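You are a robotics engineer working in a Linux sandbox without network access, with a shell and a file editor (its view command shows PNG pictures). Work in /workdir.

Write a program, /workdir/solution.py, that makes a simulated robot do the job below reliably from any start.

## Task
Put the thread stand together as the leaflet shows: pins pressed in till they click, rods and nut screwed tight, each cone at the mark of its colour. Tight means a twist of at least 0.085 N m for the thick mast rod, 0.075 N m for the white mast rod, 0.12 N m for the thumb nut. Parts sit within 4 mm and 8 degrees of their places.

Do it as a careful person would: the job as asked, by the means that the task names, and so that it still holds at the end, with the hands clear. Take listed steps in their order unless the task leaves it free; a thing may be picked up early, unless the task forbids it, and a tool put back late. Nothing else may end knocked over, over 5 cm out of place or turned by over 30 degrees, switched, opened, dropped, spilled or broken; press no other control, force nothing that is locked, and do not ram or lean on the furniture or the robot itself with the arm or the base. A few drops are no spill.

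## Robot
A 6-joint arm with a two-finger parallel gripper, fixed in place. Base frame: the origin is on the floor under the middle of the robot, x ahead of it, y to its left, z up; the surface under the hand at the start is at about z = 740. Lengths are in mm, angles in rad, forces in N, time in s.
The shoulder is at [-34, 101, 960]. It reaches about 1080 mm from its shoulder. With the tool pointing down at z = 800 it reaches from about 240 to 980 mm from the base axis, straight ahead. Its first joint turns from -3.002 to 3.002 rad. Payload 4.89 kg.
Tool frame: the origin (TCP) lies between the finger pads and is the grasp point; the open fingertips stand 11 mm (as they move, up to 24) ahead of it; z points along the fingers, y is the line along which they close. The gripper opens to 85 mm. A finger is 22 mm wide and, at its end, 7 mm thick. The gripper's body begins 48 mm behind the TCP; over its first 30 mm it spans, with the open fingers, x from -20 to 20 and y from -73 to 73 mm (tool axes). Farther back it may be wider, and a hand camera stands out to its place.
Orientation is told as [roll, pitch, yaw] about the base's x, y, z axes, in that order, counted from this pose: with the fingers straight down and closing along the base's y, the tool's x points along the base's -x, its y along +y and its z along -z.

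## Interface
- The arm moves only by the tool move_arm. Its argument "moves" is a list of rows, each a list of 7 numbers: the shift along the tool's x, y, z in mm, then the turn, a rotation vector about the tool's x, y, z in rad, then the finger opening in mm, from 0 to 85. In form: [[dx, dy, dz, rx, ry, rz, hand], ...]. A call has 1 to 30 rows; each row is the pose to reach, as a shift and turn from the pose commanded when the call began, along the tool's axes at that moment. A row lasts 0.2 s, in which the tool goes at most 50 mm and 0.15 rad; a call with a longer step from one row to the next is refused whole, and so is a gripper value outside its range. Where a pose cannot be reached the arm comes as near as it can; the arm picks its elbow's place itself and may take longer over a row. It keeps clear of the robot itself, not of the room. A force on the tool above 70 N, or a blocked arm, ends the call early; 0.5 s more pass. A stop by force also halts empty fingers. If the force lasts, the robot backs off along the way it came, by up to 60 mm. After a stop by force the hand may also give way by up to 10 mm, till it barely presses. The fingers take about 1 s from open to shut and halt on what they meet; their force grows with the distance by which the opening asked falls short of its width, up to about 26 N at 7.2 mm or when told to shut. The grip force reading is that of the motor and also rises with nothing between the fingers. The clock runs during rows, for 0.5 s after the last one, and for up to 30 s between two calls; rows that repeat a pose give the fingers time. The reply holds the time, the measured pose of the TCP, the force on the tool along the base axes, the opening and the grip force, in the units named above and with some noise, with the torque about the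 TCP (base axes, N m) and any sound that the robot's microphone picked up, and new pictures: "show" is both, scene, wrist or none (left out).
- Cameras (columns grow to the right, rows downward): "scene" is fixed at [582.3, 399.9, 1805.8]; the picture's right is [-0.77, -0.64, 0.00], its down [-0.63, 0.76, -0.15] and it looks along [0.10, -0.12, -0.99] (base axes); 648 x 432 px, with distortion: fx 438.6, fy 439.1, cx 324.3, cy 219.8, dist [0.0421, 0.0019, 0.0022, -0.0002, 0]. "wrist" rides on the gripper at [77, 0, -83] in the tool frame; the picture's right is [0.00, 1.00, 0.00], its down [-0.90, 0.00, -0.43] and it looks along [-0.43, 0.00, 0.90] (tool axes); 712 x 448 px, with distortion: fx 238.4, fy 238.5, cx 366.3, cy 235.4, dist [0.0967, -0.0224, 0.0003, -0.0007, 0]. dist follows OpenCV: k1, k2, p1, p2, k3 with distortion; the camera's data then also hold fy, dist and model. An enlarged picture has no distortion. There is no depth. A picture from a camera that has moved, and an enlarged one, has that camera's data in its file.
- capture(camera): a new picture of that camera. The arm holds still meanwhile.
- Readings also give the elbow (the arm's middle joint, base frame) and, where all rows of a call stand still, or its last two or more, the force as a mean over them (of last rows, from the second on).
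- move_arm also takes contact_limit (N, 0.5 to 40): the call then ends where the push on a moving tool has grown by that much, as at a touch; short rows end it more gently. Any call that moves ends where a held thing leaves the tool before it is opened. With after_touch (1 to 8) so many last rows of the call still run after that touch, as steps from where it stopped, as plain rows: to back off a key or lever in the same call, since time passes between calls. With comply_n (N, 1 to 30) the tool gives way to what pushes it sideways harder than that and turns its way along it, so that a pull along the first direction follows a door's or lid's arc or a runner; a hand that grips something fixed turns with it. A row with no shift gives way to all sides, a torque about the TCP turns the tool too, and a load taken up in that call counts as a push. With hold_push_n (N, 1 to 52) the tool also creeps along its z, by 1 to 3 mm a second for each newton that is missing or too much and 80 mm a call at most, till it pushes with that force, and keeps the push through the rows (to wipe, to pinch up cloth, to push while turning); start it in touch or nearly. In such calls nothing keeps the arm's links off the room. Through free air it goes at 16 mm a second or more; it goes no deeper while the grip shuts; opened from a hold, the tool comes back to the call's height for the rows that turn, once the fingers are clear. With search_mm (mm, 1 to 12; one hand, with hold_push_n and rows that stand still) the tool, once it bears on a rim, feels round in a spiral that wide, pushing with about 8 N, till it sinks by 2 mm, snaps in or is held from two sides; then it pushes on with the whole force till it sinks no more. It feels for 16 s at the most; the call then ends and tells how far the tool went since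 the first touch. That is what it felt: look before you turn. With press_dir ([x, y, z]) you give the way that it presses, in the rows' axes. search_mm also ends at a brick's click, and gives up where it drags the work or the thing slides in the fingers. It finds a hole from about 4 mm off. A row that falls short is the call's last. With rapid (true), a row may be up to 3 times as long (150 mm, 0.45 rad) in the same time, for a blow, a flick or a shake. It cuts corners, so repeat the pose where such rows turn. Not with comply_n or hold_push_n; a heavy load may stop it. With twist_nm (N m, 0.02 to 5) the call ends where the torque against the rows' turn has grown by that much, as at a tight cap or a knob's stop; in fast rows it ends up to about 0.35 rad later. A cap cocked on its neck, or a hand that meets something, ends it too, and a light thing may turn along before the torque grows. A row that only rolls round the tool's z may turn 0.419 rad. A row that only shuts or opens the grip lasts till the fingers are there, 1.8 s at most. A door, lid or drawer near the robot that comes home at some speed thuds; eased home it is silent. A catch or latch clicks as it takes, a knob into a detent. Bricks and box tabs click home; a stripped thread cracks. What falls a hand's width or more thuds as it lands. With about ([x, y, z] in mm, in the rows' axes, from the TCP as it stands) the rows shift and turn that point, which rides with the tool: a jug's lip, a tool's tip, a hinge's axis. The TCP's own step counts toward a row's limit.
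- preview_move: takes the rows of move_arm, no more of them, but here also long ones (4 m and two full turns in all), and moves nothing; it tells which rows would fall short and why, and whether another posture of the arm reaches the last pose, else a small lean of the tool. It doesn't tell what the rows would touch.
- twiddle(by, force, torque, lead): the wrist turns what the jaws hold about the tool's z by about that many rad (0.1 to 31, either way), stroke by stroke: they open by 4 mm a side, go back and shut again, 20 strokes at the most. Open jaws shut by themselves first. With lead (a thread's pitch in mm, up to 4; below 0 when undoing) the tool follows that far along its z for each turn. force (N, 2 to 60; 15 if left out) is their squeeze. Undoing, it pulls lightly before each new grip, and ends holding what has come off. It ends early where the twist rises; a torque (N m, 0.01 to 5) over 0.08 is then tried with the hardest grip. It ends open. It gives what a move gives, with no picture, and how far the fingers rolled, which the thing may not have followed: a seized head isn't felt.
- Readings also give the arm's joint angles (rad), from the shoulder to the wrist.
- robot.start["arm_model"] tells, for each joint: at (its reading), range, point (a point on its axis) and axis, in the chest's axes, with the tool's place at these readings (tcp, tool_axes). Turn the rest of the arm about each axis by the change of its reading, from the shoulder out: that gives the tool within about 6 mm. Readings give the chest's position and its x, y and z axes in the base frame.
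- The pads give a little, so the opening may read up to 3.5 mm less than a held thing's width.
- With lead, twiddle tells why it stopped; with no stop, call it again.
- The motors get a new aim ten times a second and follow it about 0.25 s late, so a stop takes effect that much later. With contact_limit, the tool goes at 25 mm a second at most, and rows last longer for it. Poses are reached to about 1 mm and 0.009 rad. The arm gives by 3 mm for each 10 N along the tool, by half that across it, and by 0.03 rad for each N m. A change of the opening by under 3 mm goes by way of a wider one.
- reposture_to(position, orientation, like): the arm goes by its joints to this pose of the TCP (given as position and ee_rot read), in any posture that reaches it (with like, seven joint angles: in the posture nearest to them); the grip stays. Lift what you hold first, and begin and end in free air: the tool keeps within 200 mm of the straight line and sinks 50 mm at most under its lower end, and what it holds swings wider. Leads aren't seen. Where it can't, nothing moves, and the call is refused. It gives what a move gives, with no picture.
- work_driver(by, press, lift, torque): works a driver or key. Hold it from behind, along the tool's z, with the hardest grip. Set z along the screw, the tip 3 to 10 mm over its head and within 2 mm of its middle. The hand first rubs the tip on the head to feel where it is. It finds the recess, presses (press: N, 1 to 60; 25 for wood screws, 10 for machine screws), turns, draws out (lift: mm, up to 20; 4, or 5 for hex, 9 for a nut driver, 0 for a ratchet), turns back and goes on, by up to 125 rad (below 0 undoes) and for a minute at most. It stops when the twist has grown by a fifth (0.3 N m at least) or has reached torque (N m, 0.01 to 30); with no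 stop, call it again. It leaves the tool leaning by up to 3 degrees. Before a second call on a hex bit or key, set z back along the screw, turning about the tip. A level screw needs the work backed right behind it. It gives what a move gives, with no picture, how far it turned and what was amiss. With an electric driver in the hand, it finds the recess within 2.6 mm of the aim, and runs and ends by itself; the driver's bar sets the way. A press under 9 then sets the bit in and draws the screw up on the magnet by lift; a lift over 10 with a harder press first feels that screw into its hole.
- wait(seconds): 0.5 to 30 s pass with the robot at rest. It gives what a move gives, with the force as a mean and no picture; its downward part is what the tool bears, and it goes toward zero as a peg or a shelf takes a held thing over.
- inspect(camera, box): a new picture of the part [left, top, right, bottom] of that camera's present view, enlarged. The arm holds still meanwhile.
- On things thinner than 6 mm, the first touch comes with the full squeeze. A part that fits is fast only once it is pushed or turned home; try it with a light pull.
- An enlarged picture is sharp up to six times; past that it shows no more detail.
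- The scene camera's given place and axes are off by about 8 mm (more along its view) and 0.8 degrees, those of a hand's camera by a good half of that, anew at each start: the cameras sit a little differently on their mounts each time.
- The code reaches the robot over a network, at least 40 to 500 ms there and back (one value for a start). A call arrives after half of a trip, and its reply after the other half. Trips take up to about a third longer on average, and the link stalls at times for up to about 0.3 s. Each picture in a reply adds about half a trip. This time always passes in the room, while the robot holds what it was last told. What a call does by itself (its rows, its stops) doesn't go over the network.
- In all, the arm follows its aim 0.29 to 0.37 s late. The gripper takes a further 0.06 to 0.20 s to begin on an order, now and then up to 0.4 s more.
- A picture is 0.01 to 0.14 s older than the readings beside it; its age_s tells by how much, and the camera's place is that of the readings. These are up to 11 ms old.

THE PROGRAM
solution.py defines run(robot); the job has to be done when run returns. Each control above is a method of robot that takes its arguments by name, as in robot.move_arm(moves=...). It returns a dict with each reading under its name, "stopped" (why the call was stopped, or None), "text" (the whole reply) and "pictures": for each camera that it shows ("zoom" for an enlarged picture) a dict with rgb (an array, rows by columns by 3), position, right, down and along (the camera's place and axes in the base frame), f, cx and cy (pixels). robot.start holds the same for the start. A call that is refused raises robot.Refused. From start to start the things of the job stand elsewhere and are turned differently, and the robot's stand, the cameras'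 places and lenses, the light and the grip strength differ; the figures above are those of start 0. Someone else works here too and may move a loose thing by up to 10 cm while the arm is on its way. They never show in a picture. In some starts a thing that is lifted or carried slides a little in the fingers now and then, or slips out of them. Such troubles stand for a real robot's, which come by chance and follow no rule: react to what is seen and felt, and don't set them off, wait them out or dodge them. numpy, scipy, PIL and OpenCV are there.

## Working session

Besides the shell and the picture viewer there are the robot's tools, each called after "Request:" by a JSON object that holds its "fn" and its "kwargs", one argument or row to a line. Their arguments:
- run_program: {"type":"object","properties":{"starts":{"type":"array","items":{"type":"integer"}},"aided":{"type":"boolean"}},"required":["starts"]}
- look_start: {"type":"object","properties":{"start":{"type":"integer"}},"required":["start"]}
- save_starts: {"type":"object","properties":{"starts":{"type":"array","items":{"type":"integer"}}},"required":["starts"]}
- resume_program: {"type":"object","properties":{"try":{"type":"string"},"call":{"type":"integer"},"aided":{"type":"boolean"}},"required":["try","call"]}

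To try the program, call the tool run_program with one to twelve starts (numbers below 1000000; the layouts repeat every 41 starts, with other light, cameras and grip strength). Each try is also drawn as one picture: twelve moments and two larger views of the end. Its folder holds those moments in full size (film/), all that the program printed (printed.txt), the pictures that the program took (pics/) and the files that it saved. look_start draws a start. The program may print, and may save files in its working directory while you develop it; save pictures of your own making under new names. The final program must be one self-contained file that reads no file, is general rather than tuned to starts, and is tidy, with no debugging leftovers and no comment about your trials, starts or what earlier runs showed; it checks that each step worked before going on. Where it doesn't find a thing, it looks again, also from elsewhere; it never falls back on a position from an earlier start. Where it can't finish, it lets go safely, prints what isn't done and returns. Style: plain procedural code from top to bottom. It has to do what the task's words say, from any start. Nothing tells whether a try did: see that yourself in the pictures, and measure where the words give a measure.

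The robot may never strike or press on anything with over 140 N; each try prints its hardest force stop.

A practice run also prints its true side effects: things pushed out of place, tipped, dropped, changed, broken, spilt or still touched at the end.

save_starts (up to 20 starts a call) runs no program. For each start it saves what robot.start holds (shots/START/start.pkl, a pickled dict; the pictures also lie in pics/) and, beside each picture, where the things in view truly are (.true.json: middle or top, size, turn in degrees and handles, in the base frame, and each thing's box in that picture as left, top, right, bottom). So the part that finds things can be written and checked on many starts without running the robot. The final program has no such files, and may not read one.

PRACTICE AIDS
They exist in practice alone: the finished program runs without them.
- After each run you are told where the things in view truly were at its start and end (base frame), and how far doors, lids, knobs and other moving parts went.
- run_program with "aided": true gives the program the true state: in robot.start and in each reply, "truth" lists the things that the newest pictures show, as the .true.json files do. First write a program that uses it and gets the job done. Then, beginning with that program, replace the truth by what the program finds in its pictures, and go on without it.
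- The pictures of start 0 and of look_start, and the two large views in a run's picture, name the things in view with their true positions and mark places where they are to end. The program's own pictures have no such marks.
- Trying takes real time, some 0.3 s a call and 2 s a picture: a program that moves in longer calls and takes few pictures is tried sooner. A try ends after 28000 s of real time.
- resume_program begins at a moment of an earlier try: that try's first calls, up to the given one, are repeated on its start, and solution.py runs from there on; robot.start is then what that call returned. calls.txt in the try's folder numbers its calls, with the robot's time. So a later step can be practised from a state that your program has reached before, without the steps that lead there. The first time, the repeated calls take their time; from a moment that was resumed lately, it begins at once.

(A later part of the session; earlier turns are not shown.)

```bash
cd /workdir && python3 - <<'E'
import pickle
for s in range(20):
    d=pickle.load(open(f'shots/{s}/start.pkl','rb'))
    print(s,d['position'],d['ee_rot'],d['pictures']['scene']['position'], end=' | ')
E
grep -h "left\|slip" runs/*/printed.txt | head -5 | cut -c1-400; grep -h "twiddle" runs/008_start0/printed.txt | head -8 | cut -c1-520; cat dev/e10.py
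```

```text
0 [389.1, 490.5, 1010.1] [0.0, 0.0, 0.0] [ 582.3  399.9 1805.8] | 1 [558.0, -64.3, 1078.4] [0.0, 0.0, 0.0] [ 378.   223.8 1717.5] | 2 [168.4, 488.5, 1059.8] [0.0, 0.0, 0.0] [  84.5  594.9 1793. ] | 3 [172.4, 504.5, 1020.7] [0.0, 0.0, 0.0] [ 485.6  438.1 1839.5] | 4 [553.1, 90.2, 1040.2] [0.0, 0.0, 0.0] [ 532.6  346.6 1782.6] | 5 [467.2, 319.2, 1047.1] [0.0, 0.002, 0.0] [ 550.5   50.2 1727.7] | 6 [214.7, -428.2, 991.9] [0.0, 0.0, 0.0] [ 420.8 -540.6 1776.3] | 7 [214.3, 446.9, 985.7] [0.0, 0.0, 0.0] [ 476.1  216.3 1794.3] | 8 [560.3, -10.5, 1031.2] [0.0, 0.0, 0.0] [ 519.  -335.  1771.2] | 9 [589.5, -12.0, 1025.4] [0.0, 0.0, 0.0] [ 412.6  531.9 1784.2] | 10 [559.3, -37.8, 1038.4] [0.0, 0.0, 0.0] [ 414.7  375.8 1778.9] | 11 [447.5, 250.8, 1017.4] [0.0, 0.0, 0.0] [  39.9  566.  1803.9] | 12 [356.1, 518.0, 1007.4] [0.0, 0.0, 0.0] [ -52.5  523.7 1750.9] | 13 [297.8, 313.6, 1028.0] [0.0, 0.0, 0.0] [ 562.8  581.7 1794.9] | 14 [542.2, 140.9, 1026.7] [0.002, 0.0, 0.0] [ 484.6   51.4 1815.8] | 15 [546.7, -239.3, 1072.3] [-0.002, 0.0, 0.0] [ 397.6  382.8 1866.5] | 16 [294.3, 324.2, 1082.8] [0.0, 0.0, 0.0] [  16.6  530.4 1746.4] | 17 [560.0, -18.5, 1057.4] [0.0, 0.0, 0.0] [ 478.   112.7 1730.2] | 18 [502.6, 404.5, 1022.8] [0.0, 0.0, 0.0] [ 552.4  457.4 1761.1] | 19 [73.3, 614.0, 995.7] [0.0, 0.0, 0.0] [ 343.8  351.8 1717.3] | [17] twiddle: t=274.4 p=[721.5, 265.9, 907.6] e=[0.002, -0.003, -2.498] F=[-0.3, -0.8, -0.7] T=[0.02, -0.02, 0.0] w=24.7 g=0.0 stop=None ['mean force: [0.19, 0.16, 0.23]', 'fingers rolled: 18.5', 'strokes: 7']
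[19] twiddle: t=336.6 p=[721.8, 266.2, 905.9] e=[0.0, 0.002, -2.496] F=[0.2, -0.4, -0.2] T=[-0.04, 0.01, -0.01] w=24.7 g=0.0 stop=None ['mean force: [0.19, -0.03, 0.06]', 'fingers rolled: 15.708', 'strokes: 6']
[21] twiddle: t=370.7 p=[721.4, 265.9, 905.6] e=[0.0, 0.009, 0.37] F=[0.7, -0.8, -0.3] T=[0.01, 0.02, 0.03] w=24.2 g=0.1 stop=the twist at the wrist rose to the torque asked for ['mean force: [-0.1, -0.15, 0.17]', 'fingers rolled: 3.176', 'strokes: 4']
[78] twiddle: t=500.9 p=[720.8, 265.8, 960.0] e=[-0.002, -0.012, -2.492] F=[1.1, 0.1, -0.2] T=[0.01, 0.0, 0.03] w=39.1 g=0.2 stop=None ['mean force: [0.1, 0.04, -0.17]', 'fingers rolled: 18.5', 'strokes: 7']
[80] twiddle: t=564.6 p=[722.3, 266.3, 957.4] e=[-0.011, -0.004, -2.493] F=[0.0, -0.4, -0.2] T=[-0.01, 0.0, -0.02] w=38.3 g=0.1 stop=None ['mean force: [-0.06, -0.24, 0.09]', 'fingers rolled: 15.708', 'strokes: 6']
[82] twiddle: t=602.3 p=[721.6, 266.0, 956.5] e=[0.009, 0.012, 0.171] F=[0.1, -0.2, 0.3] T=[0.02, 0.02, 0.0] w=38.3 g=0.1 stop=the twist at the wrist rose to the torque asked for ['mean force: [0.01, 0.05, 0.03]', 'fingers rolled: 4.346', 'strokes: 4']
[84] twiddle: t=615.6 p=[721.6, 266.0, 956.5] e=[0.005, 0.012, 0.028] F=[-0.3, -0.2, -0.7] T=[0.01, -0.04, -0.01] w=38.3 g=0.0 stop=the twist at the wrist rose to the torque asked for ['mean force: [0.01, -0.01, -0.23]', 'fingers rolled: 0.017', 'strokes: 2']
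[86] twiddle: t=628.7 p=[721.7, 266.0, 956.5] e=[0.002, 0.01, -0.141] F=[-0.3, -0.4, 0.1] T=[-0.01, 0.02, -0.01] w=38.3 g=0.0 stop=the twist at the wrist rose to the torque asked for ['mean force: [0.02, 0.03, -0.13]', 'fingers rolled: 0.017', 'strokes: 2']

def run(robot):
    import re,pickle
    job = SimpleNamespace(robot=robot, sounds="", opening=85.0, mount=np.zeros(6), scene_mount=np.zeros(6))
    note_reply(job, robot.start); adopt_measured_pose(job); job.trust=12
    def prev(poses):
        rows = [[*(job.aim_axes.T @ (pose[:3] - job.aim)), *Rotation.from_matrix(job.aim_axes.T @ tool_axes(pose)).as_rotvec(), job.opening] for pose in poses]
        r=robot.preview_move(moves=np.round(rows,4).tolist()); return r['text']
    def P(r,a,z):
        p=np.array([*(SHOULDER+r*heading(a))[:2],z,0,0]); p[3]=a-np.arcsin(WRIST_SIDE/r); return p
    move(job,P(520,bearing(job.tcp-SHOULDER),1030)); move(job,*[P(520,a,1030) for a in np.linspace(bearing(job.tcp-SHOULDER),0,5)])
    out=[]
    for sign in (-1,1):
      for z in (770,880,1040):
        for r in (300,360,420,500,580,680,800):
            lo=0.5
            for stepa in (0.08,0.01):
                az=lo+stepa*np.arange(26 if stepa>0.05 else 9)
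                pts=[P(r,sign*a,z) for a in np.linspace(0,lo,3)[:-1]]+[P(r,sign*a,z) for a in az]
                t=prev(pts); m=re.search(r'row (\d+)',t)
                if not m: k=None; break
                k=int(m.group(1))-1
                if k<3: break
                lo=az[k-3]
            if k is not None: out.append((pts[k],t[t.find('('):][:70]))
    pickle.dump(out,open('pole.pkl','wb'))
```

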